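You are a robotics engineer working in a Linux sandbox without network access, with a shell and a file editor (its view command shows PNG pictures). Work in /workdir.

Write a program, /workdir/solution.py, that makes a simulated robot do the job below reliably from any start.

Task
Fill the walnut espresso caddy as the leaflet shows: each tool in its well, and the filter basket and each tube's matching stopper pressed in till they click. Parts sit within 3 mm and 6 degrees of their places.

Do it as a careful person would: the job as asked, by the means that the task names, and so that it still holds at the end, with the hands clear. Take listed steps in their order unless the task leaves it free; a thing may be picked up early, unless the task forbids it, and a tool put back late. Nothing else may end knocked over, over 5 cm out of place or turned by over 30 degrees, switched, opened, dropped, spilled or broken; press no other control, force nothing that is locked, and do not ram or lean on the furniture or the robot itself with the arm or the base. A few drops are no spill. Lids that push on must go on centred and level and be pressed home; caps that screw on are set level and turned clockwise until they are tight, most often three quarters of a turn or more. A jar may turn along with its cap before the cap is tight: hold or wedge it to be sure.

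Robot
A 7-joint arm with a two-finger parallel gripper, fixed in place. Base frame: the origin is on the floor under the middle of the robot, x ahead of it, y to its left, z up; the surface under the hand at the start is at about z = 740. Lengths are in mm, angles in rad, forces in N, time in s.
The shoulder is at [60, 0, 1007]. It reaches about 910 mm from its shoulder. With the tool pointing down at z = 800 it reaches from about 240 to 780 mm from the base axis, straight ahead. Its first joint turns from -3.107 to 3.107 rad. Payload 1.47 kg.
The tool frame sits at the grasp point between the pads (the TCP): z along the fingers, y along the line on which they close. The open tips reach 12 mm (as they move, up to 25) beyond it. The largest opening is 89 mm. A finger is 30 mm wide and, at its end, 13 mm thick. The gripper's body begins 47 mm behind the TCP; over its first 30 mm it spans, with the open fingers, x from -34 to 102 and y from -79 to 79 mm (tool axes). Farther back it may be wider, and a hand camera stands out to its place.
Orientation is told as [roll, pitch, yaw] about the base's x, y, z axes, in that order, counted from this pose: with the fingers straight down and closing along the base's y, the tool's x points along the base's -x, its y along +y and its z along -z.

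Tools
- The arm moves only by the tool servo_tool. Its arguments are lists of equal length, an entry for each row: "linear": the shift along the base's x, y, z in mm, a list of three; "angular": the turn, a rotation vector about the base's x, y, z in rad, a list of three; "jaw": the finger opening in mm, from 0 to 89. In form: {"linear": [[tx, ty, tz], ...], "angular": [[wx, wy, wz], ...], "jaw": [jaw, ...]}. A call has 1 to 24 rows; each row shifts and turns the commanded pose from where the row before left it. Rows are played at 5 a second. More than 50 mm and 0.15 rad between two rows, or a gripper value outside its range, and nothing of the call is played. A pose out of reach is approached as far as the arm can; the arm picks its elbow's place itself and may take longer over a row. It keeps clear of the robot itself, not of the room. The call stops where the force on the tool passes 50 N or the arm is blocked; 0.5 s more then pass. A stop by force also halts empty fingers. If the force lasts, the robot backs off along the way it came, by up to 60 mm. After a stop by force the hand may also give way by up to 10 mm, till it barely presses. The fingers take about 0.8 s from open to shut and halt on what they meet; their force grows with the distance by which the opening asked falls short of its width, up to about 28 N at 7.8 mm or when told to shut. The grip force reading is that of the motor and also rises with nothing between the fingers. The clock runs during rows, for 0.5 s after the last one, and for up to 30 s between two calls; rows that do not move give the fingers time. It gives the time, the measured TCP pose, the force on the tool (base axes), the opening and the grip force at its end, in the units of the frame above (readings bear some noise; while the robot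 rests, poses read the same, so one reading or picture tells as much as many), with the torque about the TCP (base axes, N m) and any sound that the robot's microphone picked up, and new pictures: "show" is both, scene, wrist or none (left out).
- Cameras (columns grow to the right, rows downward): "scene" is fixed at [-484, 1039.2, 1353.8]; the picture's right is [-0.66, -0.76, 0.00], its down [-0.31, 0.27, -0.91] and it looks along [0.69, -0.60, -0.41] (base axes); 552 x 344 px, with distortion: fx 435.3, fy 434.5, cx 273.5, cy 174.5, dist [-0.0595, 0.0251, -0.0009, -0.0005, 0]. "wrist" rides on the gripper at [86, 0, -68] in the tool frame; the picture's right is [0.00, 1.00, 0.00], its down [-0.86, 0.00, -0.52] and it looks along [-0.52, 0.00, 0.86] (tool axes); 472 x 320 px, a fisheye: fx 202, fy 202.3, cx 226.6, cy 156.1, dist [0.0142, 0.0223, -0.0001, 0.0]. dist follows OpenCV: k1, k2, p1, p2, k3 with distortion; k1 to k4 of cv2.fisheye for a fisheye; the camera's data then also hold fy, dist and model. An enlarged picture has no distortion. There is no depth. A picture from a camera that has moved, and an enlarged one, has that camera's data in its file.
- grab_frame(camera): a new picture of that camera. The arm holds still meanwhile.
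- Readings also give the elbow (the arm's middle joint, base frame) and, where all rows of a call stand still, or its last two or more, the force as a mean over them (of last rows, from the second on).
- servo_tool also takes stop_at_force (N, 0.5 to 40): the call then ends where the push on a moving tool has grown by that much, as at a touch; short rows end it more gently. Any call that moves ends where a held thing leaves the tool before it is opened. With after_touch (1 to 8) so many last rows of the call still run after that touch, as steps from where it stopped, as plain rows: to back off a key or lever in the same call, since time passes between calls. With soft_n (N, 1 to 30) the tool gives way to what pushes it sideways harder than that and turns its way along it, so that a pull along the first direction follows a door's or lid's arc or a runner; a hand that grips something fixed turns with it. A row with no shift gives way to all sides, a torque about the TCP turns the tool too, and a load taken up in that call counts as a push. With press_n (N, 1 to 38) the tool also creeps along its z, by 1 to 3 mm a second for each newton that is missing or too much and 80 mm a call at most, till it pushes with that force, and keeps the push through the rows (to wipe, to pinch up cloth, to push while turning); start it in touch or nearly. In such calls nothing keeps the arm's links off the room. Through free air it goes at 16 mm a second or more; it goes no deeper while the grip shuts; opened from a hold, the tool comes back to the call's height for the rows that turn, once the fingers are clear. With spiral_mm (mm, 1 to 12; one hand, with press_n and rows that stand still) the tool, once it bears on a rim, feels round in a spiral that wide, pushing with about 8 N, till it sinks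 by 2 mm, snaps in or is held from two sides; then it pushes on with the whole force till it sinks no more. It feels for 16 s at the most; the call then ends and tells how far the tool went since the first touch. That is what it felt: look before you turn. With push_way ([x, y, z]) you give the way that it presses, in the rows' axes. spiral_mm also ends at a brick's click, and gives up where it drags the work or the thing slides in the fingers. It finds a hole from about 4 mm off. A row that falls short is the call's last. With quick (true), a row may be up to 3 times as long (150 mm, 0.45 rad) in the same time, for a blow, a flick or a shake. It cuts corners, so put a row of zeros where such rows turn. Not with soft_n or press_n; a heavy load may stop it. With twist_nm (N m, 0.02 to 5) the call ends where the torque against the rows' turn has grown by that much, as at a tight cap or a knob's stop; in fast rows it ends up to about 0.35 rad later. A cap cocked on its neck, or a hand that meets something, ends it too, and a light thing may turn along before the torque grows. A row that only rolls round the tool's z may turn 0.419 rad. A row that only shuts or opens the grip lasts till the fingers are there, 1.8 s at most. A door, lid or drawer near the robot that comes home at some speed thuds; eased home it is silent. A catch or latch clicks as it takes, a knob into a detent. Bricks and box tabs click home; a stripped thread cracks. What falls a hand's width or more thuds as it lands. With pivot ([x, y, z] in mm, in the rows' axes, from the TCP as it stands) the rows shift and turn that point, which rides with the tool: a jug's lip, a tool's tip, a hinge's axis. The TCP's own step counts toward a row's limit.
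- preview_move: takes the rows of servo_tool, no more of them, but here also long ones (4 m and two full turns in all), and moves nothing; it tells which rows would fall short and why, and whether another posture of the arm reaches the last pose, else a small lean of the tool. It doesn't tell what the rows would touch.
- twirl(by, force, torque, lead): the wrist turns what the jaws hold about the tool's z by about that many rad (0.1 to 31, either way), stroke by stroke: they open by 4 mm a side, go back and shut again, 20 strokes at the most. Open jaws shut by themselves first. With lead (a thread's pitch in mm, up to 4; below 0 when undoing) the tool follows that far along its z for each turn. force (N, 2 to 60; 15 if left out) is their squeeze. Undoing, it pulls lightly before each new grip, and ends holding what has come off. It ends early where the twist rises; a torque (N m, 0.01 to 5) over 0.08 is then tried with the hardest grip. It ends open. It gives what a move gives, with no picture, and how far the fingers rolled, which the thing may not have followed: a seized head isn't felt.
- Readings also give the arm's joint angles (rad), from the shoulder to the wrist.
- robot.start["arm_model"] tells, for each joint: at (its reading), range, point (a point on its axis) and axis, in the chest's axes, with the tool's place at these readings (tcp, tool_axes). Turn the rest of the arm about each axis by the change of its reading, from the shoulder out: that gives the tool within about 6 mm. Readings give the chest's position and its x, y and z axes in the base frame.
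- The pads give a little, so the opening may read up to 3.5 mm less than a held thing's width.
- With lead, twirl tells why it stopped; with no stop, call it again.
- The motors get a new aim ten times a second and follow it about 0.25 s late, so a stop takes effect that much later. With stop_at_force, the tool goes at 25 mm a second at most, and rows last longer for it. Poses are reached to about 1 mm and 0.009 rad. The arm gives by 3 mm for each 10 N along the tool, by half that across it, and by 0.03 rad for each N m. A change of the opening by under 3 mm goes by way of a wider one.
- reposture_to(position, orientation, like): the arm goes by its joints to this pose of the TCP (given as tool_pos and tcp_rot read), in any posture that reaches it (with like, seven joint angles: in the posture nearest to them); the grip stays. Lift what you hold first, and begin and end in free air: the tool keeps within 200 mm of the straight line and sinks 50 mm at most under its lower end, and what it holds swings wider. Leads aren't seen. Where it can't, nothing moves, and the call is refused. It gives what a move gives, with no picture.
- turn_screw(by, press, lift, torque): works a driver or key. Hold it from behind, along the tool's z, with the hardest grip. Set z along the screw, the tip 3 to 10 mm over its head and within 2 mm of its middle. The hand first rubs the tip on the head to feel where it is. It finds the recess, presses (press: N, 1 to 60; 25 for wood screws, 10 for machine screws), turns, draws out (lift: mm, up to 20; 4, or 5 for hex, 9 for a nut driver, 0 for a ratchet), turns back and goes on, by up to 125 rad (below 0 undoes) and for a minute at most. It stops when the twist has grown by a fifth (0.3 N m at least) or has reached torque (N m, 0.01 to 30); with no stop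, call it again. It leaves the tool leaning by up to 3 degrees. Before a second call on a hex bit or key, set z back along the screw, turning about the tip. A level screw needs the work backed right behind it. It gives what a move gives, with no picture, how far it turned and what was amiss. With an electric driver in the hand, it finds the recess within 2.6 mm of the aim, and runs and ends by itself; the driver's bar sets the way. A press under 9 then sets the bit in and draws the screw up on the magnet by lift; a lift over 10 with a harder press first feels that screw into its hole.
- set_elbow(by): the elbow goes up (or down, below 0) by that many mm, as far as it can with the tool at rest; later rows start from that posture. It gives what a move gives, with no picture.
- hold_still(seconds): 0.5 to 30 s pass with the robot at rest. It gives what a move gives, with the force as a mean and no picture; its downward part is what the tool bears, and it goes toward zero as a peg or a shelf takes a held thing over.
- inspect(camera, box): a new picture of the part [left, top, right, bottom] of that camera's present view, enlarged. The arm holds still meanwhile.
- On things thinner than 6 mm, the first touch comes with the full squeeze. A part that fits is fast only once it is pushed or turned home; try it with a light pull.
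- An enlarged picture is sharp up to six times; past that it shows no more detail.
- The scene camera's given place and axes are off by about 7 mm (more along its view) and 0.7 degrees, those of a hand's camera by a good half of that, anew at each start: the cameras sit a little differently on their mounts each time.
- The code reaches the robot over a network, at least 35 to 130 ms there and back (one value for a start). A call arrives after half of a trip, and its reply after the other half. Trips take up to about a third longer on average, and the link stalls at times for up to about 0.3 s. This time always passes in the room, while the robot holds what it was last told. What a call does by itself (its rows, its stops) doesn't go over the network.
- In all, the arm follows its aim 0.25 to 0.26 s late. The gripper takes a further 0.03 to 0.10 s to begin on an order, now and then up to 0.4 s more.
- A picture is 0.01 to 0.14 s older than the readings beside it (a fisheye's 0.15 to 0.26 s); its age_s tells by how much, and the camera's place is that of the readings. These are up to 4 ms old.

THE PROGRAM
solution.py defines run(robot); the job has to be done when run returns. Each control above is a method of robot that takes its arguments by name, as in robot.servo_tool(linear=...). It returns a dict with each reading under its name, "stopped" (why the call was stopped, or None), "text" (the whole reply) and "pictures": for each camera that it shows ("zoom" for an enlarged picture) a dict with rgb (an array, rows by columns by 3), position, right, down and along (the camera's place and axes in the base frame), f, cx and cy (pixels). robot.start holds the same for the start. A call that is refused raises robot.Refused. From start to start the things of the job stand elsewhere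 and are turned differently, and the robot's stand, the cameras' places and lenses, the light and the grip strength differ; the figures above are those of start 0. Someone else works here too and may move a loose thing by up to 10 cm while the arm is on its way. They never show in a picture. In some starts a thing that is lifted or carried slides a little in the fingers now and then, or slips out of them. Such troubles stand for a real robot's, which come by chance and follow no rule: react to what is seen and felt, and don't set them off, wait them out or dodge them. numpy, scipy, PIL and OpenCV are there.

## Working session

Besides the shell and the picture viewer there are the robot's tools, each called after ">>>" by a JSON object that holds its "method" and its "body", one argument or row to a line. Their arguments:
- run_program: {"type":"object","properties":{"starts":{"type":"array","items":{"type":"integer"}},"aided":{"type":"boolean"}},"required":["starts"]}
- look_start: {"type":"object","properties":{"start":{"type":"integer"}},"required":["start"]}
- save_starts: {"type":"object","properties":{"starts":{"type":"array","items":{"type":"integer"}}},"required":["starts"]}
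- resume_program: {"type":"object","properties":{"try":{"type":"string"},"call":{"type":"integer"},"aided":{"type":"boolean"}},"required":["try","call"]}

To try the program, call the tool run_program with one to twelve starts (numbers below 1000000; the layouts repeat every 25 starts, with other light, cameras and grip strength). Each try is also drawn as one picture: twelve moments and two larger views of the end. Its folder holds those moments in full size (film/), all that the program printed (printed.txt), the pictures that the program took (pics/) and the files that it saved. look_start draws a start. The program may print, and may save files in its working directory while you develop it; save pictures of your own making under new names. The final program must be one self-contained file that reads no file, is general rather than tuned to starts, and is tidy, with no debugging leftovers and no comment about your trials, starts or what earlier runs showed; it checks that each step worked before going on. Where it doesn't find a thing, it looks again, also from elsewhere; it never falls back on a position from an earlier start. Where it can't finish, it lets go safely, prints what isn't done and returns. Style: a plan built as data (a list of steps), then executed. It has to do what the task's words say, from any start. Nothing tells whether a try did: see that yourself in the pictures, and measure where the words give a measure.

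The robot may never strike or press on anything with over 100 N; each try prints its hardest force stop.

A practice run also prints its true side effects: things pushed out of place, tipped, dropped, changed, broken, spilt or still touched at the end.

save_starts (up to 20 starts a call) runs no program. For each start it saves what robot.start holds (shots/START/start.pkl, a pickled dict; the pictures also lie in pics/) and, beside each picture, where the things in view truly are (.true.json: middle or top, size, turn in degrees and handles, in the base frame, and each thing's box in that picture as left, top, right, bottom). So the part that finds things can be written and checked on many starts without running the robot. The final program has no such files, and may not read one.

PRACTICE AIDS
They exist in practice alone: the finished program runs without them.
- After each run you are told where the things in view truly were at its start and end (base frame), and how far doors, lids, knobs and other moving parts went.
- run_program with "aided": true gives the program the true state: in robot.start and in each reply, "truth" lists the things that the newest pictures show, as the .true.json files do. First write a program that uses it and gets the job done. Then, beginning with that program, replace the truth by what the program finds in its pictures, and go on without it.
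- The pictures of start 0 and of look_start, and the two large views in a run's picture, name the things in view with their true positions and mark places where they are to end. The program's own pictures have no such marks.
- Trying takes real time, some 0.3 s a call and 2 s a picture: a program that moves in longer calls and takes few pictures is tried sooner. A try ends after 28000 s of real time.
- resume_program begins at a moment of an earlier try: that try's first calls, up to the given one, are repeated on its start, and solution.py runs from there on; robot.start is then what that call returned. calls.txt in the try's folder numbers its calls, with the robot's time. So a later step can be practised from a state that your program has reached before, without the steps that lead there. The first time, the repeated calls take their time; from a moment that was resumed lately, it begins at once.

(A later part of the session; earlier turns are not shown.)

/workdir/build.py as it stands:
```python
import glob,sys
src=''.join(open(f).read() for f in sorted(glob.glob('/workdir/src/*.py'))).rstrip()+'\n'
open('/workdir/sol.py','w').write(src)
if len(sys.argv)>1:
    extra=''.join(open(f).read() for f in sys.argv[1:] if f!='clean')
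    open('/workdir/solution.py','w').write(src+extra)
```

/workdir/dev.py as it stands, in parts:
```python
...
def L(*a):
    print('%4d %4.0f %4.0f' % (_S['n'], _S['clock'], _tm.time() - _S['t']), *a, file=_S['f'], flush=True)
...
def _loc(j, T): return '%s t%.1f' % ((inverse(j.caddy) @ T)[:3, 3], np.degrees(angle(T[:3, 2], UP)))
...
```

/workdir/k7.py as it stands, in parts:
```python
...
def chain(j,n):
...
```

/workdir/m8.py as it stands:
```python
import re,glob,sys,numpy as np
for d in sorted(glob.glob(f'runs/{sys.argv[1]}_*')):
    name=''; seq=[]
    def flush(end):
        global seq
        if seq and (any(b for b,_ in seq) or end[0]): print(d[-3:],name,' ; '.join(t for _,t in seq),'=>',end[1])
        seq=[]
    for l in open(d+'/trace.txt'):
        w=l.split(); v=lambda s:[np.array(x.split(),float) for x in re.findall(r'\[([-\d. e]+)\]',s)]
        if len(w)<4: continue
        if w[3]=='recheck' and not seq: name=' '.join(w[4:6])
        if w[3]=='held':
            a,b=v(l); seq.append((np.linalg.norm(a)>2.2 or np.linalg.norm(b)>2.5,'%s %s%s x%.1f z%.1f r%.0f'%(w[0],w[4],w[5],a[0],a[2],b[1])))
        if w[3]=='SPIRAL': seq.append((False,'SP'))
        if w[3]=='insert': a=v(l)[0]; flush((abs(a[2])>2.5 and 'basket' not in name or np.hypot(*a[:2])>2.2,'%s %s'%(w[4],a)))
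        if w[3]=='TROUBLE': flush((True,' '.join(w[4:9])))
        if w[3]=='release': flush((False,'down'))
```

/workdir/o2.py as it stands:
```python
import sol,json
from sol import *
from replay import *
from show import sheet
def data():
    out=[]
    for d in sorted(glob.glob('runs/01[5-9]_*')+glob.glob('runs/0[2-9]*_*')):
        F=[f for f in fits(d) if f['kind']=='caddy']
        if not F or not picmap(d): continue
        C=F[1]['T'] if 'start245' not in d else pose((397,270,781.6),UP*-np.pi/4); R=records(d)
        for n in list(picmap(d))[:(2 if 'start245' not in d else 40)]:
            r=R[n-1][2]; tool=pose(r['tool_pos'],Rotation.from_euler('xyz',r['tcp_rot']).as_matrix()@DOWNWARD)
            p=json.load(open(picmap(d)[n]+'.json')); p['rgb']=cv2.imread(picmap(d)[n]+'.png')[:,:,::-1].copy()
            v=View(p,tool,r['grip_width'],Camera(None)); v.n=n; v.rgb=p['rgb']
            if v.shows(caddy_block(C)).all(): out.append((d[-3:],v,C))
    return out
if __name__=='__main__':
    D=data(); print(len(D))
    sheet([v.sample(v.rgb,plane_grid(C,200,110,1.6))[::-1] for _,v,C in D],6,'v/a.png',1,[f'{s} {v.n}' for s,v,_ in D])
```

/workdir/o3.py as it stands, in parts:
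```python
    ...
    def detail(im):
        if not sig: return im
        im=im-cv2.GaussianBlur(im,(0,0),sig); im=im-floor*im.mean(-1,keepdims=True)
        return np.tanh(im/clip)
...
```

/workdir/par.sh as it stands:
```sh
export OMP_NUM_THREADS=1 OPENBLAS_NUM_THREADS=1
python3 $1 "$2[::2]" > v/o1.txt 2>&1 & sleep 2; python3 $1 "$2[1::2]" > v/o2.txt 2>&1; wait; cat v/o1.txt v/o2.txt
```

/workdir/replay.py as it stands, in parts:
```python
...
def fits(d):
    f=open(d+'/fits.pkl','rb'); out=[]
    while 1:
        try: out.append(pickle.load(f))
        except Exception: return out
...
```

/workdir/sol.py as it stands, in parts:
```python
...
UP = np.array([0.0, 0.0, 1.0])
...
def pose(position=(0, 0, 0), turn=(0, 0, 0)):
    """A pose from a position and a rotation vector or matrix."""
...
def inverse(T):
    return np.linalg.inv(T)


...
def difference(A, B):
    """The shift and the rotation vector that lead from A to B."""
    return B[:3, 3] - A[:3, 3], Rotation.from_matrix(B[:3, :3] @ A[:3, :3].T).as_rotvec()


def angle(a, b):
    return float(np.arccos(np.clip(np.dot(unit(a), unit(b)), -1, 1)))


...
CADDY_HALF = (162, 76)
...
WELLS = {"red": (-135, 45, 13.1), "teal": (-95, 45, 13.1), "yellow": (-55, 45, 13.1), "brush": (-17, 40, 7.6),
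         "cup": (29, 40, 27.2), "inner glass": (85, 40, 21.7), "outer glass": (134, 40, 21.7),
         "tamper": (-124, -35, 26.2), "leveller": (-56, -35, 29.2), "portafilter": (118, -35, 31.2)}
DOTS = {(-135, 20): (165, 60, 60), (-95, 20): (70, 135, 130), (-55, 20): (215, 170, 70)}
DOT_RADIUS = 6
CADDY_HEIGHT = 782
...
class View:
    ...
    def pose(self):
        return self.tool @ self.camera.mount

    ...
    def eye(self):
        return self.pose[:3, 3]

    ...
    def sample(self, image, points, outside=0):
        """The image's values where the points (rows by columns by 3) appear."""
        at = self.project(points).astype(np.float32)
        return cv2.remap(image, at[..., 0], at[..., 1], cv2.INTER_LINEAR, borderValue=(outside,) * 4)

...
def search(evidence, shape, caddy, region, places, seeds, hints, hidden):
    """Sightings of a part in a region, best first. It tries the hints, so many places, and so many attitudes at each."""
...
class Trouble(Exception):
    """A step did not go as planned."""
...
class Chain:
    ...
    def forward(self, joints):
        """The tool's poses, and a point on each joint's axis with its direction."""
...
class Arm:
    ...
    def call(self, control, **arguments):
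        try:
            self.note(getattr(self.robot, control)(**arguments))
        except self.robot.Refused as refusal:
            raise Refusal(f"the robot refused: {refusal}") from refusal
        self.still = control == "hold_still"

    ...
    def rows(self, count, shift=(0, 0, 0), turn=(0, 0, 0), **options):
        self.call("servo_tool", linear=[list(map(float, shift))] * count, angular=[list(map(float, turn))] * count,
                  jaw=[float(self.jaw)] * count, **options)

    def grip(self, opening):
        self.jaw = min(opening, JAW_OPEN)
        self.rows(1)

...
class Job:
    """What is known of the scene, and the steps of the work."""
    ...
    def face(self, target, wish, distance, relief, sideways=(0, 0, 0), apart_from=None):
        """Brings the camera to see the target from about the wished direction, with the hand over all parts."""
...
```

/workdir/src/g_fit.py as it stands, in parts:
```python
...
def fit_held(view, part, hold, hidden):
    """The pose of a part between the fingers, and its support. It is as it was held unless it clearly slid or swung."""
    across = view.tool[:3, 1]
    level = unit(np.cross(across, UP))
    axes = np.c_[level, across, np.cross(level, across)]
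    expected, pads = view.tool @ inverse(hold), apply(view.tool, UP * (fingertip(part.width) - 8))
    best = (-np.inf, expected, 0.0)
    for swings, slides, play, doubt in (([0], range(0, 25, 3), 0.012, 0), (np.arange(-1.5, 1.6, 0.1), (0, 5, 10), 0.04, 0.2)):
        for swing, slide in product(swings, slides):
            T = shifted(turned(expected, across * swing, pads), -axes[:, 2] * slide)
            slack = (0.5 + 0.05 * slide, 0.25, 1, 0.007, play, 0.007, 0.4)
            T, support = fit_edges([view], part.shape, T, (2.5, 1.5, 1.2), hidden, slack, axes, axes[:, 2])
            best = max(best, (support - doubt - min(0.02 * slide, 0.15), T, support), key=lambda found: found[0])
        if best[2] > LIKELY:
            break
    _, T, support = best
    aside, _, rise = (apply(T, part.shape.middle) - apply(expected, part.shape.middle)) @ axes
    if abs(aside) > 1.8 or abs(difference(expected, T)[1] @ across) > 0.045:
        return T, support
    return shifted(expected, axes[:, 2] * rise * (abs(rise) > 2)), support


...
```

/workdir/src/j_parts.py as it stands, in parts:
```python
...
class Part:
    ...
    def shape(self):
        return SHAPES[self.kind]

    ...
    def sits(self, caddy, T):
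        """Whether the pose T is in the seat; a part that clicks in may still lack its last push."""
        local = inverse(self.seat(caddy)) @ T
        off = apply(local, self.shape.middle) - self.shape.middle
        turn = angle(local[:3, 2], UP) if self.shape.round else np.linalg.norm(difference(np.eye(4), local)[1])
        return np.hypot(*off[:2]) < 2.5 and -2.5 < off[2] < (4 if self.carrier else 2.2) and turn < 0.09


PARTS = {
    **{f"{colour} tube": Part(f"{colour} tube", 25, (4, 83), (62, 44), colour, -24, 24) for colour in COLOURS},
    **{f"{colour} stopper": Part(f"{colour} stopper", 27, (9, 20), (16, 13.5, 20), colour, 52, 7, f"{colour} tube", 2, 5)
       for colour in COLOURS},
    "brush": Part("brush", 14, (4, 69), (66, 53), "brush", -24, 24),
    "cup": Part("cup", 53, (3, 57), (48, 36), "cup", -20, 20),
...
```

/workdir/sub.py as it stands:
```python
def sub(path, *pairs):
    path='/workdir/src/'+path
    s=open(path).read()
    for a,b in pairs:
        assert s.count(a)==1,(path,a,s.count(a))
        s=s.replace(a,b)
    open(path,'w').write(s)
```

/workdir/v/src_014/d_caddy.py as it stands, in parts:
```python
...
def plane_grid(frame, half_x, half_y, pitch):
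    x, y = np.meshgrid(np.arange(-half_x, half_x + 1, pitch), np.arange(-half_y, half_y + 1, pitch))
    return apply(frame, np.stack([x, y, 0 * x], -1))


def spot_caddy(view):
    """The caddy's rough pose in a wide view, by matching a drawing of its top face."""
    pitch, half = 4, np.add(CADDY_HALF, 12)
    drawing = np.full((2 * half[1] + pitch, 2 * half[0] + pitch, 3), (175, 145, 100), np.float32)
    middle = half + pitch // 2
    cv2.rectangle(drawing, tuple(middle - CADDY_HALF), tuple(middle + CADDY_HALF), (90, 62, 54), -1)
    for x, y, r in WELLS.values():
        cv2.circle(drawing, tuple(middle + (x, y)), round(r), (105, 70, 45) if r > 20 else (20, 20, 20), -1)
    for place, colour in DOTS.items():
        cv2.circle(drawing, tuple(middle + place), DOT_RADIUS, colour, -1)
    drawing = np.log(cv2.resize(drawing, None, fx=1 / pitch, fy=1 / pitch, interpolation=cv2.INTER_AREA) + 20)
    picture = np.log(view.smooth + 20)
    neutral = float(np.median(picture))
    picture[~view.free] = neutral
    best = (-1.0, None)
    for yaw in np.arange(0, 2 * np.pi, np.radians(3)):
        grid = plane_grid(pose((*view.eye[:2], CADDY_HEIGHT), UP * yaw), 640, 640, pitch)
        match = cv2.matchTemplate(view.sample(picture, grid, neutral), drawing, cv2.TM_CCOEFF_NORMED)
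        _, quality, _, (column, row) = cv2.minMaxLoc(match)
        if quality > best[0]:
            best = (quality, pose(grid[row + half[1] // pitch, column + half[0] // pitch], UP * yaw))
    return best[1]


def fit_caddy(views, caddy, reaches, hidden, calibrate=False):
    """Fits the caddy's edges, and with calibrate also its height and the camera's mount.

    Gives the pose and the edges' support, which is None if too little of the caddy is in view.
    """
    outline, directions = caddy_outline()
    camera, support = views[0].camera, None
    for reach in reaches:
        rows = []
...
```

```bash
cd /workdir && python3 - <<'E'
s=open('src/d_caddy.py').read()
a=s.index('def spot_caddy'); b=s.index('def fit_caddy')
s=s[:a]+'''def detail(picture):
    """A picture's fine detail, mostly that of hue, on which shadows and glare have little effect."""
    picture = np.log(picture + 20)
    picture -= cv2.GaussianBlur(picture, (0, 0), 3)
    return np.tanh((picture - 0.8 * picture.mean(-1, keepdims=True)) / 0.05)


def draw_caddy(half, pitch):
    """A picture of the caddy's top face with some of the board round it."""
    drawing = np.full((2 * half[1] + pitch, 2 * half[0] + pitch, 3), (175, 145, 100), np.float32)
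    middle = half + pitch // 2
    cv2.rectangle(drawing, tuple(middle - CADDY_HALF), tuple(middle + CADDY_HALF), (90, 66, 58), -1)
    for x, y, r in WELLS.values():
        cv2.circle(drawing, tuple(middle + (x, y)), round(r), (50, 35, 25) if r > 20 else (20, 20, 20), -1)
        if r > 20:
            cv2.circle(drawing, tuple(middle + (x, y)), round(r - 3), (105, 70, 45), -1)
    for place, colour in DOTS.items():
        cv2.circle(drawing, tuple(middle + place), DOT_RADIUS, colour, -1)
    return cv2.resize(drawing, None, fx=1 / pitch, fy=1 / pitch, interpolation=cv2.INTER_AREA)


def spot_caddy(view):
    """The caddy's rough pose in a wide view, by matching a drawing of its top face."""
    pitch, half, best = 4, np.add(CADDY_HALF, 12), (-np.inf, None)
    drawing = detail(draw_caddy(half, pitch))
    picture = np.where(view.free[..., None], view.smooth, np.float32(100))
    for yaw in np.arange(0, 2 * np.pi, np.radians(3)):
        grid = plane_grid(pose((*view.eye[:2], CADDY_HEIGHT), UP * yaw), 640, 640, pitch)
        match = cv2.matchTemplate(detail(view.sample(picture, grid, 100)), drawing, cv2.TM_CCORR)
        _, quality, _, (column, row) = cv2.minMaxLoc(match)
        if quality > best[0]:
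            best = (quality, pose(grid[row + half[1] // pitch, column + half[0] // pitch], UP * yaw))
    return best[1]


'''+s[b:]
open('src/d_caddy.py','w').write(s)
E
python3 build.py; cat > o4.py <<'E'
from o2 import *
D=data(); t=time.time() if 0 else 0
for i in eval(sys.argv[1]):
    s,v,C=D[i]; d=inverse(C)@spot_caddy(v); print(s,v.n,d[:2,3].round(),round(np.degrees(np.arctan2(d[1,0],d[0,0]))),end=' | ')
E
time bash par.sh o4.py "list(range(29))"; echo; python3 m8.py 015 | cut -c1-200; python3 n4.py 015; python3 n5.py 015 | tail -5 | cut -c1-200
```

```text
226 3 [-6. -5.] 0 | 227 3 [-1. -3.] 0 | 231 3 [-4. -4.] 0 | 232 6 [-1. -4.] -1 | 234 3 [-2. -6.] 0 | 235 3 [-7. -2.] 0 | 237 3 [-3.  2.] 0 | 241 3 [-4.  4.] 0 | 244 3 [  3. -15.] 0 | 245 3 [ 1. -5.] 0 | 245 39 [5. 2.] 0 | 245 51 [6. 2.] 0 | 245 60 [3. 2.] 0 | 245 98 [6. 1.] 0 | 249 6 [-3.  2.] 0 | 226 6 [-2. -9.] 0 | 227 6 [ 3. -3.] 0 | 231 6 [-5. -1.] 0 | 233 6 [ 2. -0.] 0 | 234 6 [-3. -4.] 0 | 235 6 [-4. -6.] 0 | 237 6 [0. 2.] 0 | 241 6 [-8. -1.] 0 | 244 6 [ 2. -7.] 0 | 245 6 [5. 1.] 0 | 245 48 [-8.  7.] 0 | 245 57 [-0. -4.] 0 | 245 95 [8. 6.] 0 | 249 3 [-3. -3.] 0 | 
226 portafilter 1 512 ce0.38 x2.2 z4.8 r-0 ; 517 ce0.32 x-0.0 z-0.0 r-0 => down
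226 portafilter 1 539 ce0.56 x-0.0 z-0.0 r0 => the held thing left the
232 red tube 176 ce0.77 x0.0 z8.4 r-0 ; 181 ce0.72 x-0.0 z-0.0 r0 => True [0.1 0.5 1.2]
235 brush 1 307 ce0.58 x0.0 z0.0 r0 ; 312 ce0.42 x-2.0 z22.4 r-0 ; 317 ce0.43 x0.0 z0.0 r-0 => True [0.  0.3 2.7]
241 portafilter 1 625 ce0.51 x-0.0 z-0.0 r-0 ; 630 ce0.42 x0.0 z-2.1 r-0 ; SP => True [-2.5 -1.2  0.1]
241 basket 1 664 ce0.61 x-0.0 z0.0 r-0 ; 669 ce0.57 x-0.0 z-0.0 r0 ; SP => True [-2.6 -1.3 -3. ]
244 outer glass 443 ce0.79 x0.0 z-0.0 r-0 ; 448 ce0.87 x0.0 z0.0 r0 ; SP => True [0.  1.2 3.2]
tube 0.6/2 0.9/0 1.0/1 0.6/0 0.4/-0 0.4/0 -0.1/0 0.4/0 0.4/0 1.2/-0 S0.5/0 1.2/1 0.5/2 0.5/2 0.9/1 -0.5/0 -0.5/0 -0.3/1 -0.0/1 0.0/1 1.9/1 0.2/1 0.4/0 0.6/2 0.7/0 1.1/0 0.9/0 0.2/0 0.2/1 0.3/1 0.1/1 0.1/1 -0.3/1
stopper -0.8/1 -1.6/1 -1.0/-0 -2.1/1 -1.1/1 -1.4/1 -2.1/1 -1.7/2 -2.0/-0 -0.9/1 -1.2/-0 -0.6/1 -1.9/1 -1.3/-2 -1.2/0 -2.3/1 -2.0/1 -2.3/1 -1.8/2 -1.9/1 -2.2/2 -1.4/1 -1.3/2 -1.4/0 -1.1/1 -1.1/1 -1.3/1 -1.8/1 -1.3/0 -1.7/1 -2.1/0 -1.7/2 -1.9/1
brush 1.2/-0 0.2/1 0.7/2 0.8/1 0.4/1 -0.2/-0 2.7/2 0.2/2 -2.0/0 0.4/1 0.3/0 0.1/0
cup 0.8/0 0.7/0 0.5/1 0.6/0 0.3/-1 S-0.1/3 -0.2/0 0.4/-0 0.9/1 0.4/1 0.2/0
glass 1.1/-0 1.7/0 S0.0/4 0.6/2 0.6/0 0.1/0 S1.6/0 0.6/1 0.9/0 1.1/-0 -0.1/1 0.2/1 0.1/0 -0.0/-0 0.5/-0 0.8/1 0.8/1 1.0/1 0.1/-0 S3.2/0 -0.0/0 0.5/-0
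tamper 1.4/1 0.4/-2 1.2/1 1.5/1 1.0/1 -0.1/-1 0.2/0 0.1/-0 0.9/0 0.5/0 -0.2/0
leveller S0.6/-1 0.2/-3 0.3/-2 0.9/-3 0.8/-2 S-0.0/-1 0.2/-2 0.9/-2 0.8/-3 0.6/-3 0.9/-3
portafilter S1.4/-1 1.5/-2 -0.1/-2 S0.0/0 S-0.2/2 -1.1/-3 0.8/-2 -0.5/-2 S0.1/2 1.3/-2 0.9/-3
basket -3.4/1 -4.5/2 -3.7/0 -3.2/1 -3.4/2 -3.5/1 -4.9/0 -4.3/1 S-3.0/1 -3.8/1 -4.5/1
245 91 reposture_to it found no way there; nothing moved | [-452. -310.  999.] [ 217.  400. 1127.] dev 683 sink 0 [-2.6   0.37  0.02  1.49 -0.05  1.22  0.58] [ 1.2  -0.22  0.    1.84 -0.01  1.44  0.16
real	1m21.800s
user	2m21.700s
sys	0m16.406s
```

```bash
cd /workdir && awk '$1>=570' runs/015_start241/trace.txt | cut -c1-4,15-150; echo; awk '$1>=495 && $1<=580' runs/015_start226/trace.txt | cut -c1-4,15-150
```

```text
 570    insert True [ 0.3 -0.1  0.8] tilt 0 F [ 0.3 -0.4 -3.3]
 571   release [-56. -35. -12.] t0.0
 580    caddy 2 [-0.1 -0.3  0. ] yaw -0.22 sup 0.68 z 780.9
 580   recheck leveller 2 c0.16 e0.68 [-0.1 -0.1  0.5] t0.8
 580 SEATED leveller
 588   seek portafilter 2 [400.2  88.  -28.5] t5.5 c0.49 e0.56 | next 68 c0.46 e0.41
 588   plan b25 tilt 28 tight 0.8 [-73.8  -7.4  43.4]
 593   recheck portafilter 1 c0.76 e0.44 [ 1.2 -0.2 -1.1] t0.5
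 598    held c e0.38 dmid [ 0. -0.  0.] drot [-0. -0.  0.] w 22.9
 603    held c e0.32 dmid [ 0. -0. -0.] drot [ 0. -0.  0.] w 22.9
 606   release [-309.9  -27.9  -29.6] t0.0
 615   seek portafilter 2 [-311.3  -27.1  -28.3] t6.0 c0.83 e0.58 | next 69 c0.79 e0.33
 615   plan b0 tilt 6 tight 0.4 [-68.   -0.   38.5]
 620   recheck portafilter 1 c0.87 e0.55 [ 0.1  0.6 -1. ] t2.1
 625    held c e0.51 dmid [-0. -0. -0.] drot [ 0. -0. -0.] w 23.0
 630    held c e0.42 dmid [ 0.   0.  -2.1] drot [ 0. -0.  0.] w 23.0
 630    caddy 1 [0.7 1.1 0. ] yaw 0.26 sup 0.48 z 780.9
 636    SPIRAL
 636    insert True [-2.5 -1.2  0.1] tilt 0 F [ 8.7 -0.4  1.6]
 637   release [118. -35. -10.] t0.0
 646    caddy 2 [-1.1 -1.2  0. ] yaw -0.25 sup 0.59 z 780.9
 646   recheck portafilter 2 c0.05 e0.48 [-1.5 -1.8 -0.8] t0.5
 646 SEATED portafilter
 654   seek basket 2 [ 294.6 -103.4  -31.9] t23.3 c0.55 e0.63 | next 4 c0.64 e0.44
 654   plan b0 tilt 23 tight 0.2 [ 0.   0.  41.5]
 659   recheck basket 1 c0.52 e0.60 [-0.1  0.3  0.6] t0.9
 664    held c e0.61 dmid [-0. -0.  0.] drot [-0. -0.  0.] w 58.4
 669    held c e0.57 dmid [-0. -0. -0.] drot [-0.  0. -0.] w 58.4
 669    caddy 1 [ 0.7 -0.2  0. ] yaw 0.11 sup 0.66 z 780.9
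 673    STOP servo_tool stopped in row 6: it sank and bears again, or is held from two sides; the commanded pose is now the measured o
 675    SPIRAL
 675    insert True [-2.6 -1.3 -3. ] tilt 0 F [1.  0.2 1. ]
 676   release [118. -35.  -3.] t0.0
 685    caddy 2 [-0.1  0.2  0. ] yaw -0.11 sup 0.51 z 780.9
 685   recheck basket 2 c0.17 e0.54 [ 1.1 -0.   2.2] t1.2
 685 SEATED basket
 689    HEARD snap
 690 PRESSED basket
 703    caddy 4 [-0.1 -0.2  0. ] yaw 0.06 sup 0.64 z 780.9
 703   recheck basket 4 c0.14 e0.41 [ 0.5 -0.2 -0.2] t5.0
 703   recheck brush 4 c-0.25 e0.51 [-0.2  0.1  1.3] t0.3
 703   recheck cup 4 c-0.00 e0.44 [ 0.   0.8 -0.1] t1.1
 703   recheck inner glass 4 c-0.34 e0.54 [-0.7 -0.7  1.3] t0.2
 703   recheck leveller 4 c-0.11 e0.53 [0.3 0.1 0.6] t1.5
 703   recheck outer glass 4 c0.03 e0.55 [-0.6 -0.1  0.9] t0.7
 703   recheck portafilter 4 c0.14 e0.48 [-0.  -0.5  0.8] t4.0
 703   recheck red stopper 4 c0.63 e0.62 [-0.3 -0.6  0.8] t0.6
 703   recheck red tube 4 c-0.54 e0.38 [-0.4 -0.2  0.2] t0.5
 703   recheck tamper 4 c0.02 e0.59 [ 0.1 -0.3  1.5] t0.1
 703   recheck teal stopper 4 c0.39 e0.57 [-0.6 -0.3  1. ] t0.5
 703   recheck teal tube 4 c-0.45 e0.41 [-0.3  0.1  0.7] t0.8
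 703   recheck yellow stopper 4 c0.32 e0.57 [-0.  -0.5  1.5] t2.6
 703   recheck yellow tube 4 c-0.52 e0.39 [0.4 0.1 1.1] t0.3
 705 END

 502   seek portafilter 2 [236.  121.8 -27.8] t5.9 c0.83 e0.60 | next 69 c0.81 e0.36
 502   plan b30 tilt 24 tight 0.5 [-59.3  -0.   38.1]
 507   recheck portafilter 1 c0.82 e0.55 [-0.7  0.6 -1.3] t0.7
 512    held c e0.38 dmid [ 2.2 -0.   4.8] drot [-0. -0.  0.] w 22.7
 517    held c e0.32 dmid [-0.  0. -0.] drot [-0. -0.  0.] w 22.7
 520   release [-270.9   63.5  -29.6] t0.0
 529   seek portafilter 2 [-272.3   65.1  -28.1] t5.4 c0.46 e0.55 | next 250 c0.45 e0.33
 529   plan b0 tilt 5 tight 0.4 [-68.   -0.   38.5]
 534   recheck portafilter 1 c0.44 e0.55 [-0.4  0.6 -2.2] t1.1
 539    held c e0.56 dmid [-0. -0. -0.] drot [0. 0. 0.] w 22.8
 540    HEARD thud
 541    STOP reposture_to the held thing left the tool; the commanded pose is now the measured one
 541 TROUBLE the held thing left the tool; the commanded pose is now the measured one
 543   release [-272.8   65.   -26.9] t5.4
 551   seek portafilter 2 [-273.7   62.6  -28.5] t5.4 c0.52 e0.57 | next 250 c0.51 e0.34
 551   plan b0 tilt 5 tight 0.3 [-68.   -0.   40.5]
 556   recheck portafilter 1 c0.47 e0.54 [-0.2  0.1 -2. ] t1.6
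 561    held c e0.56 dmid [-0. -0.  0.] drot [-0.  0.  0.] w 22.8
 566    held c e0.45 dmid [ 0. -0. -0.] drot [ 0. -0.  0.] w 22.8
 566    caddy 1 [-0.   0.7  0. ] yaw -0.20 sup 0.66 z 780.7
 570    STOP servo_tool stopped in row 6: it sank and bears again, or is held from two sides; the commanded pose is now the measured o
 572    SPIRAL
 572    insert True [-1.1 -0.   1.4] tilt 0 F [-0.1  0.9 -0.9]
 573   release [118. -35. -10.] t0.0
```

```bash
cd /workdir && cat > o5.py <<'E'
from replay import *
import sol
np.set_printoptions(suppress=True,linewidth=250,precision=1)
A={1:[],2:[],4:[]}
for d in sorted(glob.glob(f'runs/{sys.argv[1]}_*')):
    F=[f for f in fits(d) if f['kind']=='caddy']
    if len(F)<10: continue
    C=F[1]['T']; sp=[int(l.split()[0]) for l in open(d+'/trace.txt') if 'SPIRAL' in l]; rows=[]
    for f in F[2:]:
        D=np.linalg.inv(C)@f['T']; rows.append((len(f['views']),f['views'][0][0],D[0,3],D[1,3],D[1,0]*120))
    r=np.array(rows); m=np.median(r[:,2:],0)
    print(d[-3:],'median',m,'sd1',r[r[:,0]==1,2:].std(0),'sd2',r[r[:,0]==2,2:].std(0),'bias1-2',r[r[:,0]==1,2:].mean(0)-r[r[:,0]==2,2:].mean(0),'final',r[-1,2:],'spirals',len(sp))
E
python3 o5.py 015
```

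```text
226 median [-0.3  0.1  0.1] sd1 [0.3 0.5 0.2] sd2 [0.2 0.2 0.1] bias1-2 [-0.2 -0.  -0. ] final [-0.2  0.4  0.2] spirals 2
227 median [0.  0.1 0. ] sd1 [0.3 0.4 0.3] sd2 [0.2 0.2 0.1] bias1-2 [-0.  -0.1 -0.1] final [-0.   0.3 -0. ] spirals 1
231 median [-0.1 -0.1  0. ] sd1 [0.1 0.3 0.3] sd2 [0.2 0.1 0.1] bias1-2 [ 0.1 -0.1  0.2] final [0.1 0.1 0.3] spirals 0
232 median [0.8 1.  0.1] sd1 [0.7 1.9 0.2] sd2 [0.7 1.8 0.2] bias1-2 [ 0.2 -0.2  0. ] final [ 0.5  0.4 -1.4] spirals 3
233 median [-0.2  0.3  0. ] sd1 [0.3 0.5 0.3] sd2 [0.2 0.1 0.1] bias1-2 [-0.   0.1  0. ] final [-0.   0.3 -0. ] spirals 1
234 median [-0.   0.   0.1] sd1 [0.2 0.2 0.2] sd2 [0.2 0.2 0.1] bias1-2 [ 0.  -0.1  0. ] final [-0.  -0.1 -0. ] spirals 2
235 median [0.  0.1 0. ] sd1 [0.2 0.2 0.2] sd2 [0.2 0.1 0.1] bias1-2 [ 0.1 -0.   0. ] final [-0.1 -0.   0. ] spirals 0
237 median [-0.1  0.1 -0. ] sd1 [0.2 0.3 0.2] sd2 [0.2 0.1 0.1] bias1-2 [ 0.  -0.1 -0. ] final [ 0.1  0.2 -0.1] spirals 0
241 median [-0.1  0.2  0.1] sd1 [0.3 0.5 0.2] sd2 [0.2 0.2 0.1] bias1-2 [-0.   0.1  0.2] final [-0.2  0.2  0.1] spirals 2
244 median [-0.1  0.3  0.1] sd1 [0.2 0.4 0.3] sd2 [0.2 0.1 0.1] bias1-2 [-0.  -0.1 -0. ] final [ 0.   0.4 -0. ] spirals 1
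249 median [-0.1  0.1  0.1] sd1 [0.2 0.3 0.2] sd2 [0.2 0.1 0.1] bias1-2 [ 0.1 -0.2 -0.1] final [-0.   0.1  0.2] spirals 0
```

```bash
cd /workdir && grep -E "caddy|SPIRAL|insert|SEATED|TROUBLE|STOP|held|plan" runs/015_start232/trace.txt | cut -c1-4,15-120 | awk '$1>60' | grep -B7 -A4 SPIRAL | head -60;  grep -E "caddy [124]" runs/015_start232/trace.txt | awk '{printf "%s:%s ",$1,$0}' | grep -o "[0-9]*: *[0-9]* *[0-9]* *[0-9]* *caddy . \[[^]]*\] yaw [-0-9.]*" | awk '{print $1,$6,$7,$8,$9,$10,$11,$12}' | awk '{s=$0; gsub(/[\[\]]/," ",s); split(s,a," "); if (a[3]^2+a[4]^2>1) print}'
```

```text
 193    caddy 2 [-0.6  0.6  0. ] yaw 0.03 sup 0.67 z 780.8
 193 SEATED red tube
 201   plan b10 tilt 10 tight 0.2 [ 5.9  0.  77.4]
 211    held c e0.82 dmid [-0.  0.  0.] drot [-0. -0.  0.] w 24.9
 216    held c e0.74 dmid [-0.  0.  0.] drot [0. 0. 0.] w 24.9
 216    caddy 1 [ 0.1 -0.8  0. ] yaw -0.21 sup 0.71 z 780.8
 220    STOP servo_tool stopped in row 6: it sank and bears again, or is held from two sides; the commanded po
 222    SPIRAL
 222    insert True [-0.3  0.2  0.5] tilt 10 F [-0.2 -0.8  0.5]
 232    caddy 2 [0.3 0.  0. ] yaw 0.18 sup 0.71 z 780.8
 232 SEATED teal tube
 240   plan b0 tilt 0 tight 0.2 [ 0.   0.  77.9]
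--
 441    caddy 2 [-0.7  0.4  0. ] yaw 0.00 sup 0.74 z 780.8
 441 SEATED cup
 449   plan b0 tilt 0 tight 0.2 [ 0.   0.  48.2]
 459    held c e0.85 dmid [-0.  0. -0.] drot [-0. -0. -0.] w 42.0
 464    held c e0.72 dmid [0. 0. 0.] drot [-0.  0.  0.] w 42.0
 464    caddy 1 [-0.  -1.7  0. ] yaw 0.05 sup 0.63 z 780.8
 468    STOP servo_tool stopped in row 6: it sank and bears again, or is held from two sides; the commanded po
 470    SPIRAL
 470    insert True [ 0.2 -0.9  1.6] tilt 0 F [0.1 1.1 0.2]
 480    caddy 2 [0.1 0.4 0. ] yaw -0.02 sup 0.62 z 780.8
 480 SEATED inner glass
 488   plan b0 tilt 0 tight 0.2 [ 0.   0.  48.2]
--
 586    caddy 2 [-0.4  0.3  0. ] yaw 0.06 sup 0.66 z 780.8
 586 SEATED leveller
 594   plan b0 tilt 5 tight 0.4 [-68.   -0.   38.5]
 604    held c e0.42 dmid [-0. -0. -0.] drot [-0.  0. -0.] w 22.9
 609    held c e0.46 dmid [ 0.  0. -0.] drot [ 0. -0.  0.] w 22.9
 609    caddy 1 [ 0.3 -1.8  0. ] yaw 0.04 sup 0.58 z 780.8
 613    STOP servo_tool stopped in row 6: it sank and bears again, or is held from two sides; the commanded po
 615    SPIRAL
 615    insert True [-0.3 -1.5  0. ] tilt 0 F [-0.1  0.3  0.2]
 625    caddy 2 [-0.7 -0.6  0. ] yaw -0.02 sup 0.62 z 780.8
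 625 SEATED portafilter
 633   plan b0 tilt 0 tight 0.2 [ 0.   0.  41.5]
18: 4 [ 1. 0.4 -1.2] yaw -1.44
181: 1 [1.5 2.3 0. ] yaw 0.12
255: 1 [-0.1 -1.1 0. ] yaw -0.17
289: 1 [0.5 1.9 0. ] yaw -0.05
325: 1 [ 0.5 -1.2 0. ] yaw
360: 1 [-0.1 -1.1 0. ] yaw 0.01
394: 1 [-0.4 -1.4 0. ] yaw 0.07
429: 1 [ 0.3 -1.2 0. ] yaw
464: 1 [-0. -1.7 0. ] yaw 0.05
503: 1 [-0.6 -1.3 0. ] yaw 0.12
539: 1 [-1.2 5. -0. ] yaw 0.18
574: 1 [ 0.4 -1.4 0. ] yaw
609: 1 [ 0.3 -1.8 0. ] yaw
648: 1 [ 0.6 -1.6 0. ] yaw
679: 4 [1. 2.5 0. ] yaw -0.60
```

```bash
cd /workdir && cat > o6.py <<'E'
from replay import *
np.set_printoptions(suppress=True,linewidth=250,precision=1)
d=sys.argv[1]; F=[f for f in fits(d) if f['kind']=='caddy']; C=F[1]['T']
for f in F[2:]:
    D=np.linalg.inv(C)@f['T']; print(f['views'][0][0],len(f['views']),np.array([D[0,3],D[1,3],D[1,0]*120]),end=' | ')
E
python3 o6.py runs/015_start232; echo; awk '$1>=515 && $1<=590' runs/015_start232/trace.txt | cut -c1-4,15-150;  awk '$1>=60 && $1<=195' runs/015_start232/trace.txt | cut -c1-4,15-150 | tail -32
```

```text
181 1 [1.5 2.3 0.2] | 189 2 [0.9 2.9 0.3] | 216 1 [ 1.1  2.1 -0.1] | 228 2 [1.3 2.1 0.2] | 255 1 [ 1.3  1.  -0.1] | 263 2 [0.9 1.1 0.2] | 289 1 [1.4 3.  0.1] | 298 2 [1.3 2.8 0.2] | 325 1 [ 1.7  1.6 -0. ] | 333 2 [0.8 2.  0.1] | 360 1 [0.7 0.9 0.1] | 368 2 [1.1 1.4 0. ] | 394 1 [0.6 0.  0.2] | 402 2 [1.1 0.3 0.2] | 429 1 [ 1.4 -0.9  0.1] | 437 2 [ 0.7 -0.5  0.1] | 464 1 [ 0.7 -2.2  0.2] | 476 2 [ 0.8 -1.8  0.2] | 503 1 [ 0.3 -3.1  0.4] | 512 2 [ 0.9 -2.6 -0.1] | 539 1 [-0.3  2.3  0.3] | 547 2 [-0.6  2.6 -0.3] | 574 1 [-0.2  1.2 -0.1] | 582 2 [-0.5  1.5 -0. ] | 609 1 [-0.2 -0.4  0.1] | 621 2 [-0.9 -1.   0. ] | 648 1 [-0.3 -2.6  0.3] | 657 2 [-0.5 -2.1 -0.1] | 670 4 [ 0.5  0.4 -1.4] | 
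 516    caddy 2 [0.6 0.5 0. ] yaw -0.24 sup 0.67 z 780.8
 516   recheck outer glass 2 c-0.14 e0.56 [-0.7 -0.5  1.5] t1.0
 516 SEATED outer glass
 524   seek tamper 2 [-211.5  190.3  -28.9] t0.3 c0.48 e0.57 | next 71 c0.46 e0.13
 524   plan b0 tilt 0 tight 0.2 [ 0.   0.  57.5]
 529   recheck tamper 1 c0.64 e0.66 [ 0.6 -0.4 -0.4] t0.4
 534    held c e0.73 dmid [-0. -0.  0.] drot [-0.  0.  0.] w 33.7
 539    held c e0.68 dmid [-0. -0.  0.] drot [0. 0. 0.] w 33.7
 539    caddy 1 [-1.2  5.  -0. ] yaw 0.18 sup 0.84 z 780.8
 541    insert True [0.1 0.4 1.5] tilt 0 F [ 0.1 -0.2  1.3]
 542   release [-124.  -35.  -12.] t0.0
 551    caddy 2 [-0.3  0.3  0. ] yaw -0.29 sup 0.69 z 780.8
 551   recheck tamper 2 c0.03 e0.46 [-0.1 -0.7  1.7] t0.2
 551 SEATED tamper
 559   seek leveller 2 [-415.    71.6  -40.9] t0.6 c0.89 e0.77 | next 48 c0.62 e0.35
 559   plan b0 tilt 0 tight 0.2 [ 0.  0. 40.]
 564   recheck leveller 1 c0.94 e0.71 [ 0.5 -0.1 -1.1] t0.2
 569    held c e0.86 dmid [-0. -0. -0.] drot [-0.  0.  0.] w 56.3
 574    held c e0.62 dmid [-0.  0. -0.] drot [0. 0. 0.] w 56.3
 574    caddy 1 [ 0.4 -1.4  0. ] yaw 0.06 sup 0.62 z 780.8
 576    insert True [0.1 0.3 0.9] tilt 0 F [-0.7 -0.4 -2.6]
 577   release [-56. -35. -12.] t0.0
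 586    caddy 2 [-0.4  0.3  0. ] yaw 0.06 sup 0.66 z 780.8
 586   recheck leveller 2 c0.14 e0.68 [-0.6  0.3  1.2] t0.2
 586 SEATED leveller
  62   seek leveller 2 [-415.5   75.4  -40.7] t0.6 c0.88 e0.76 | next 7 c0.92 e0.37
  70   seek cup 2 [-207.8  -65.8  -29.4] t0.6 c0.60 e0.51 | next 58 c0.16 e0.53
  78   seek red tube 2 [-303.3  250.7  -41.3] t0.2 c0.30 e0.69 | next 86 c-0.15 e0.54
  86   seek yellow tube 2 [142.4 182.4 -29.2] t0.2 c0.40 e0.71 | next 86 c-0.14 e0.57
  94   seek teal stopper 2 [-296.    95.3  -28.8] t0.6 c0.96 e0.68 | next 8 c0.93 e0.42
 102   seek yellow stopper 2 [ 42.1 114.2 -28.9] t0.4 c0.93 e0.68 | next 4 c0.87 e0.50
 110   seek portafilter 2 [393.8  53.8 -27.6] t5.6 c0.65 e0.59 | next 250 c0.64 e0.34
 118   seek tamper 2 [-210.5  188.   -28.3] t0.0 c0.46 e0.48 | next 71 c0.50 e0.18
 126   seek inner glass 2 [220.  146.3 -29. ] t0.3 c0.77 e0.66 | next 4 c0.71 e0.48
 134   seek outer glass 2 none
 134   seek outer glass 2 none
 142   seek outer glass 2 none
 142   seek outer glass 2 none
 150   seek brush 2 [ 57.4 166.3 -29.2] t0.4 c0.38 e0.54 | next 6 c0.37 e0.52
 150   seek outer glass 12 [-276.5  -89.5  -29.6] t0.8 c0.66 e0.39 | next 9 c0.55 e0.37
 158   seek outer glass 2 [-278.4  -87.1  -29. ] t0.1 c0.72 e0.67 | next 4 c0.67 e0.48
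 166   seek red tube 2 [-303.5  250.5  -40.9] t0.2 c0.32 e0.76 | next 86 c-0.16 e0.64
 166   plan b0 tilt 0 tight 0.2 [ 0.   0.  77.9]
 171   recheck red tube 1 c0.43 e0.77 [0.6 0.1 0.1] t0.1
 176    held c e0.77 dmid [ 0.  -0.   8.4] drot [-0. -0. -0.] w 24.9
 181    held c e0.72 dmid [-0. -0. -0.] drot [ 0.  0. -0.] w 24.9
 181    caddy 1 [1.5 2.3 0. ] yaw 0.12 sup 0.73 z 780.8
 183    insert True [0.1 0.5 1.2] tilt 0 F [-0.2 -0.7 -0.2]
 184   release [-135.   45.  -24.] t0.0
 193    caddy 2 [-0.6  0.6  0. ] yaw 0.03 sup 0.67 z 780.8
 193   recheck red tube 2 c-0.21 e0.62 [-0.8 -1.5  1. ] t1.0
 193 SEATED red tube
```

```bash
cd /workdir && cat > o7.py <<'E'
import re,glob,sys,numpy as np
np.set_printoptions(suppress=True,linewidth=250,precision=1)
S={}
for d in sorted(g for p in sys.argv[1:] for g in glob.glob(f'runs/{p}_*')):
    Ls=open(d+'/trace.txt').read().split('\n'); nm=''
    for i,l in enumerate(Ls):
        m=re.search(r'recheck (.*) (\d+) c(\S+) e(\S+) \[(.*)\] t(\S+)',l)
        if m:
            n=m[1].split()[-1]; k=int(m[2]); o=np.array(m[5].split(),float); nm=n
            kind={1:'last',4:'review'}.get(k) or ('seated' if k==2 and 'caddy' in Ls[i-1] else None)
            if kind: S.setdefault((kind,n),[]).append((float(m[4]),float(m[4])+.5*min(float(m[3]),.5),np.hypot(*o[:2]),o[2],float(m[6])))
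        m=re.search(r'held c e(\S+)',l)
        if m: S.setdefault(('held',nm),[]).append((float(m[1]),0,0,0,0))
for k in sorted(S):
    A=np.array(S[k]); s=lambda c,r=1:' '.join('%.2f'%x if c<2 else '%.1f'%x for x in np.sort(A[:,c])[::r][:3])
    if k[0]=='held': print(*k,len(A),'e',s(0),'med %.2f'%np.median(A[:,0]))
    elif k[0]=='last': print(*k,len(A),'merit',s(1),'med %.2f'%np.median(A[:,1]),'| xy',s(2,-1))
    else: print(*k,len(A),'e',s(0),'med %.2f'%np.median(A[:,0]),'| xy',s(2,-1),'| z',s(3),'..',s(3,-1),'| t',s(4,-1))
E
python3 o7.py 014 015; grep -B3 -A3 "TROUBLE" runs/015_start{227,241,233,235}/trace.txt | cut -c15-17,29-33,44-140
```

```text
held basket 46 e 0.55 0.57 0.57 med 0.69
held brush 50 e 0.35 0.41 0.41 med 0.53
held cup 48 e 0.38 0.41 0.41 med 0.60
held glass 105 e 0.58 0.60 0.63 med 0.73
held leveller 52 e 0.53 0.55 0.59 med 0.78
held portafilter 59 e 0.32 0.32 0.33 med 0.49
held stopper 154 e 0.47 0.55 0.60 med 0.78
held tamper 60 e 0.48 0.53 0.54 med 0.65
held tube 160 e 0.56 0.58 0.58 med 0.75
last basket 23 merit 0.78 0.84 0.85 med 0.90 | xy 1.2 0.9 0.8
last brush 24 merit 0.63 0.79 0.81 med 0.86 | xy 2.3 1.0 0.9
last cup 25 merit -0.42 0.95 0.96 med 1.02 | xy 2.3 0.9 0.8
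last glass 53 merit 0.82 0.86 0.87 med 1.00 | xy 1.4 1.0 1.0
last leveller 28 merit -0.43 0.90 0.91 med 0.97 | xy 0.9 0.9 0.9
last portafilter 30 merit 0.67 0.68 0.69 med 0.80 | xy 1.4 1.3 1.2
last stopper 79 merit 0.94 0.95 0.96 med 1.01 | xy 3.1 1.9 1.5
last tamper 32 merit -0.48 0.79 0.80 med 0.89 | xy 1.9 1.1 1.0
last tube 80 merit 0.89 0.89 0.90 med 0.99 | xy 1.7 1.4 1.3
review basket 23 e 0.38 0.39 0.39 med 0.42 | xy 1.2 0.8 0.8 | z -0.3 -0.2 -0.0 .. 1.9 1.5 1.5 | t 5.0 4.4 3.9
review brush 22 e 0.44 0.49 0.50 med 0.56 | xy 1.3 1.2 1.0 | z -0.2 -0.2 0.0 .. 1.7 1.6 1.6 | t 0.6 0.5 0.5
review cup 23 e 0.37 0.42 0.43 med 0.48 | xy 1.2 1.2 1.1 | z -0.6 -0.5 -0.4 .. 0.8 0.7 0.7 | t 2.1 2.0 1.4
review glass 45 e 0.50 0.52 0.53 med 0.58 | xy 1.4 1.1 1.1 | z -0.6 -0.4 -0.3 .. 1.5 1.4 1.3 | t 1.1 0.9 0.9
review leveller 23 e 0.45 0.50 0.53 med 0.60 | xy 1.0 0.9 0.8 | z 0.2 0.2 0.3 .. 1.7 1.2 1.2 | t 2.3 2.2 1.8
review portafilter 23 e 0.44 0.46 0.47 med 0.51 | xy 1.6 0.9 0.9 | z -0.9 -0.5 -0.4 .. 1.0 1.0 0.9 | t 6.4 5.1 5.0
review stopper 69 e 0.52 0.52 0.53 med 0.64 | xy 1.6 1.1 1.0 | z -0.4 -0.2 0.0 .. 1.6 1.6 1.6 | t 2.7 2.6 2.2
review tamper 23 e 0.57 0.59 0.60 med 0.64 | xy 1.0 1.0 0.9 | z -0.2 0.9 1.0 .. 2.1 2.0 1.9 | t 1.7 1.6 1.4
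review tube 69 e 0.38 0.39 0.40 med 0.43 | xy 1.5 1.3 1.1 | z -1.0 -0.9 -0.8 .. 1.5 1.3 1.3 | t 1.3 1.0 0.9
seated basket 23 e 0.48 0.53 0.53 med 0.56 | xy 1.1 0.8 0.8 | z 0.9 0.9 1.1 .. 2.9 2.2 2.2 | t 1.2 1.2 1.2
seated brush 23 e 0.27 0.48 0.52 med 0.56 | xy 1.9 1.6 1.1 | z -1.0 -0.8 -0.8 .. 1.5 1.5 1.3 | t 5.4 2.3 1.6
seated cup 23 e 0.51 0.52 0.53 med 0.66 | xy 1.3 1.2 1.0 | z -0.7 -0.3 -0.3 .. 1.0 0.9 0.9 | t 1.2 1.1 0.4
seated glass 45 e 0.51 0.56 0.56 med 0.70 | xy 1.3 1.2 1.1 | z -0.6 -0.5 -0.4 .. 1.5 1.3 1.2 | t 1.4 1.0 0.9
seated leveller 23 e 0.60 0.63 0.64 med 0.74 | xy 1.1 1.0 1.0 | z -0.7 -0.4 -0.0 .. 1.6 1.2 1.2 | t 0.8 0.8 0.6
seated portafilter 24 e 0.44 0.47 0.48 med 0.57 | xy 2.3 1.3 1.1 | z -1.5 -1.4 -1.3 .. 0.4 0.1 -0.1 | t 4.6 3.2 2.7
seated stopper 69 e 0.54 0.57 0.57 med 0.71 | xy 1.4 1.2 1.0 | z -0.5 -0.5 -0.4 .. 2.0 1.8 1.8 | t 1.6 1.1 0.9
seated tamper 23 e 0.46 0.48 0.48 med 0.59 | xy 2.4 1.7 1.7 | z -0.2 0.1 0.2 .. 1.7 1.6 1.4 | t 2.7 2.6 2.2
seated tube 69 e 0.47 0.48 0.48 med 0.70 | xy 1.7 1.3 0.9 | z -0.9 -0.8 -0.7 .. 1.5 1.3 1.3 | t 1.0 1.0 0.8
227 485   seek leveller 2 [-411.6   73.9  -41.5] t0.2 c0.90 e0.71 | next 12 c0.90 e0.34
227 485   plan b0 tilt 0 tight 0.2 [ 0.  0. 40.]
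227 490   recheck leveller 1 c-0.99 e0.06 [-0.3  0.7 -1.2] t2.4
227 490 TROUBLE it is no longer where it was
227 499   seek leveller 2 [-432.7   17.8  -41.6] t1.2 c0.91 e0.66 | next 8 c0.92 e0.63
227 507   seek leveller 2 [-433.1   18.1  -41.8] t0.2 c0.90 e0.72 | next 9 c0.89 e0.36
227 507   plan b0 tilt 0 tight 0.2 [ 0.   0.  39.9]

241 496   seek tamper 2 [-247.    11.7  -29.1] t0.0 c0.39 e0.56 | next 72 c0.41 e0.13
241 496   plan b0 tilt 0 tight 0.2 [ 0.   0.  57.5]
241 501   recheck tamper 1 c-0.99 e0.01 [-0.3  0.3  0.8] t0.5
241 501 TROUBLE it is no longer where it was
241 510   seek tamper 2 [-250.4   13.5  -38.2] t4.1 c-0.99 e0.01 | next 8 c-0.99 e0.01
241 510   seek tamper 2 [-256.4   72.8  -28.5] t0.4 c0.47 e0.59 | next 70 c0.41 e0.15
241 518   seek tamper 2 [-256.5   72.9  -29. ] t0.1 c0.55 e0.57 | next 100 c0.60 e0.12

233 383   seek outer glass 2 [-394.5   -0.3  -34.4] t20.1 c0.83 e0.71 | next 14 c0.63 e0.62
233 383   plan b0 tilt 20 tight 0.2 [ 0.   0.  48.2]
233 388   recheck outer glass 1 c0.78 e0.76 [-0.2 -0.5 -0.3] t0.5
233 390 TROUBLE the fingers did not shut on it
233 401   seek outer glass 2 [-456.6   49.7  -38.9] t7.6 c0.72 e0.00 | next 47 c0.89 e0.00
233 401   seek outer glass 2 [-457.5   50.5  -40.7] t0.4 c0.78 e0.60 | next 57 c0.76 e0.60
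233 409   seek outer glass 2 [-457.7   50.   -40.9] t0.1 c0.71 e0.68 | next 14 c0.57 e0.59

235 200   seek teal stopper 2 [-405.1   30.4  -41.7] t0.6 c0.98 e0.75 | next 28 c0.96 e0.47
235 200   plan b0 tilt 0 tight 0.3 [ 0.   0.  37.3]
235 205   recheck teal stopper 1 c0.98 e0.77 [-0.1  0.1  0.2] t0.6
235 207 TROUBLE the fingers did not shut on it
235 218   seek teal stopper 2 [-403.8   32.3  -37.6] t2.6 c-0.99 e0.07 | next 10 c-0.99 e0.07
235 218   seek teal stopper 2 [-432.   111.1  -41.4] t4.5 c0.95 e0.64 | next 8 c0.91 e0.51
235 226   seek teal stopper 2 [-431.1  110.1  -42.1] t0.2 c0.98 e0.79 | next 28 c0.95 e0.49
```

```bash
cd /workdir && python3 - <<'E'
from sub import sub
sub('j_parts.py',
('''        turn = angle(local[:3, 2], UP) if self.shape.round else np.linalg.norm(difference(np.eye(4), local)[1])
        return np.hypot(*off[:2]) < 2.5 and -2.5 < off[2] < (4 if self.carrier else 2.2) and turn < 0.09
''','''        axes = [2] if self.shape.round else [0, 2]
        square = (local[axes, axes] > np.cos([0.1, 0.15][:len(axes)])).all()
        return square and np.hypot(*off[:2]) < 3 and -3 < off[2] < (4.5 if self.carrier else 2.8)
'''))
sub('g_fit.py',('range(0, 25, 3)','range(0, 31, 3)'))
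E
cat > dev2.py <<'E'

# ======== test drops
_dr = dict(rng=None, done=set())
_put = Job.put
def _put2(j, seat=True):
    a = j.arm
    if _dr['rng'] is None: _dr['rng'] = np.random.default_rng(int(abs(a.tool[:3, 3]).sum() * 100))
    rng, name = _dr['rng'], j.held
    if name in _dr['done'] or rng.random() > (0.1 if 'stopper' in name else 0.4):
        _dr['done'].add(name); return _put(j, seat)
    _dr['done'].add(name)
    u = rng.choice([0, rng.random(), rng.random(), 1])
    def swing(goal, joints, splits=3):
        del a.swing
        if u: q = a.joints + u * (joints - a.joints); a.swing(a.chain.forward(q[None])[0][0], q)
        L('DROP', name, 'u%.2f' % u, _loc(j, a.tool @ inverse(j.hold)))
        a.grip(PARTS[name].width + 6); a.call('hold_still', seconds=1.5); a.grip(0)
        raise Trouble('dropped for a test')
    a.swing = swing
    return _put(j, seat)
Job.put = _put2
E
python3 build.py dev.py dev2.py; python3 -c "import solution"
```

```text
(no output)
```

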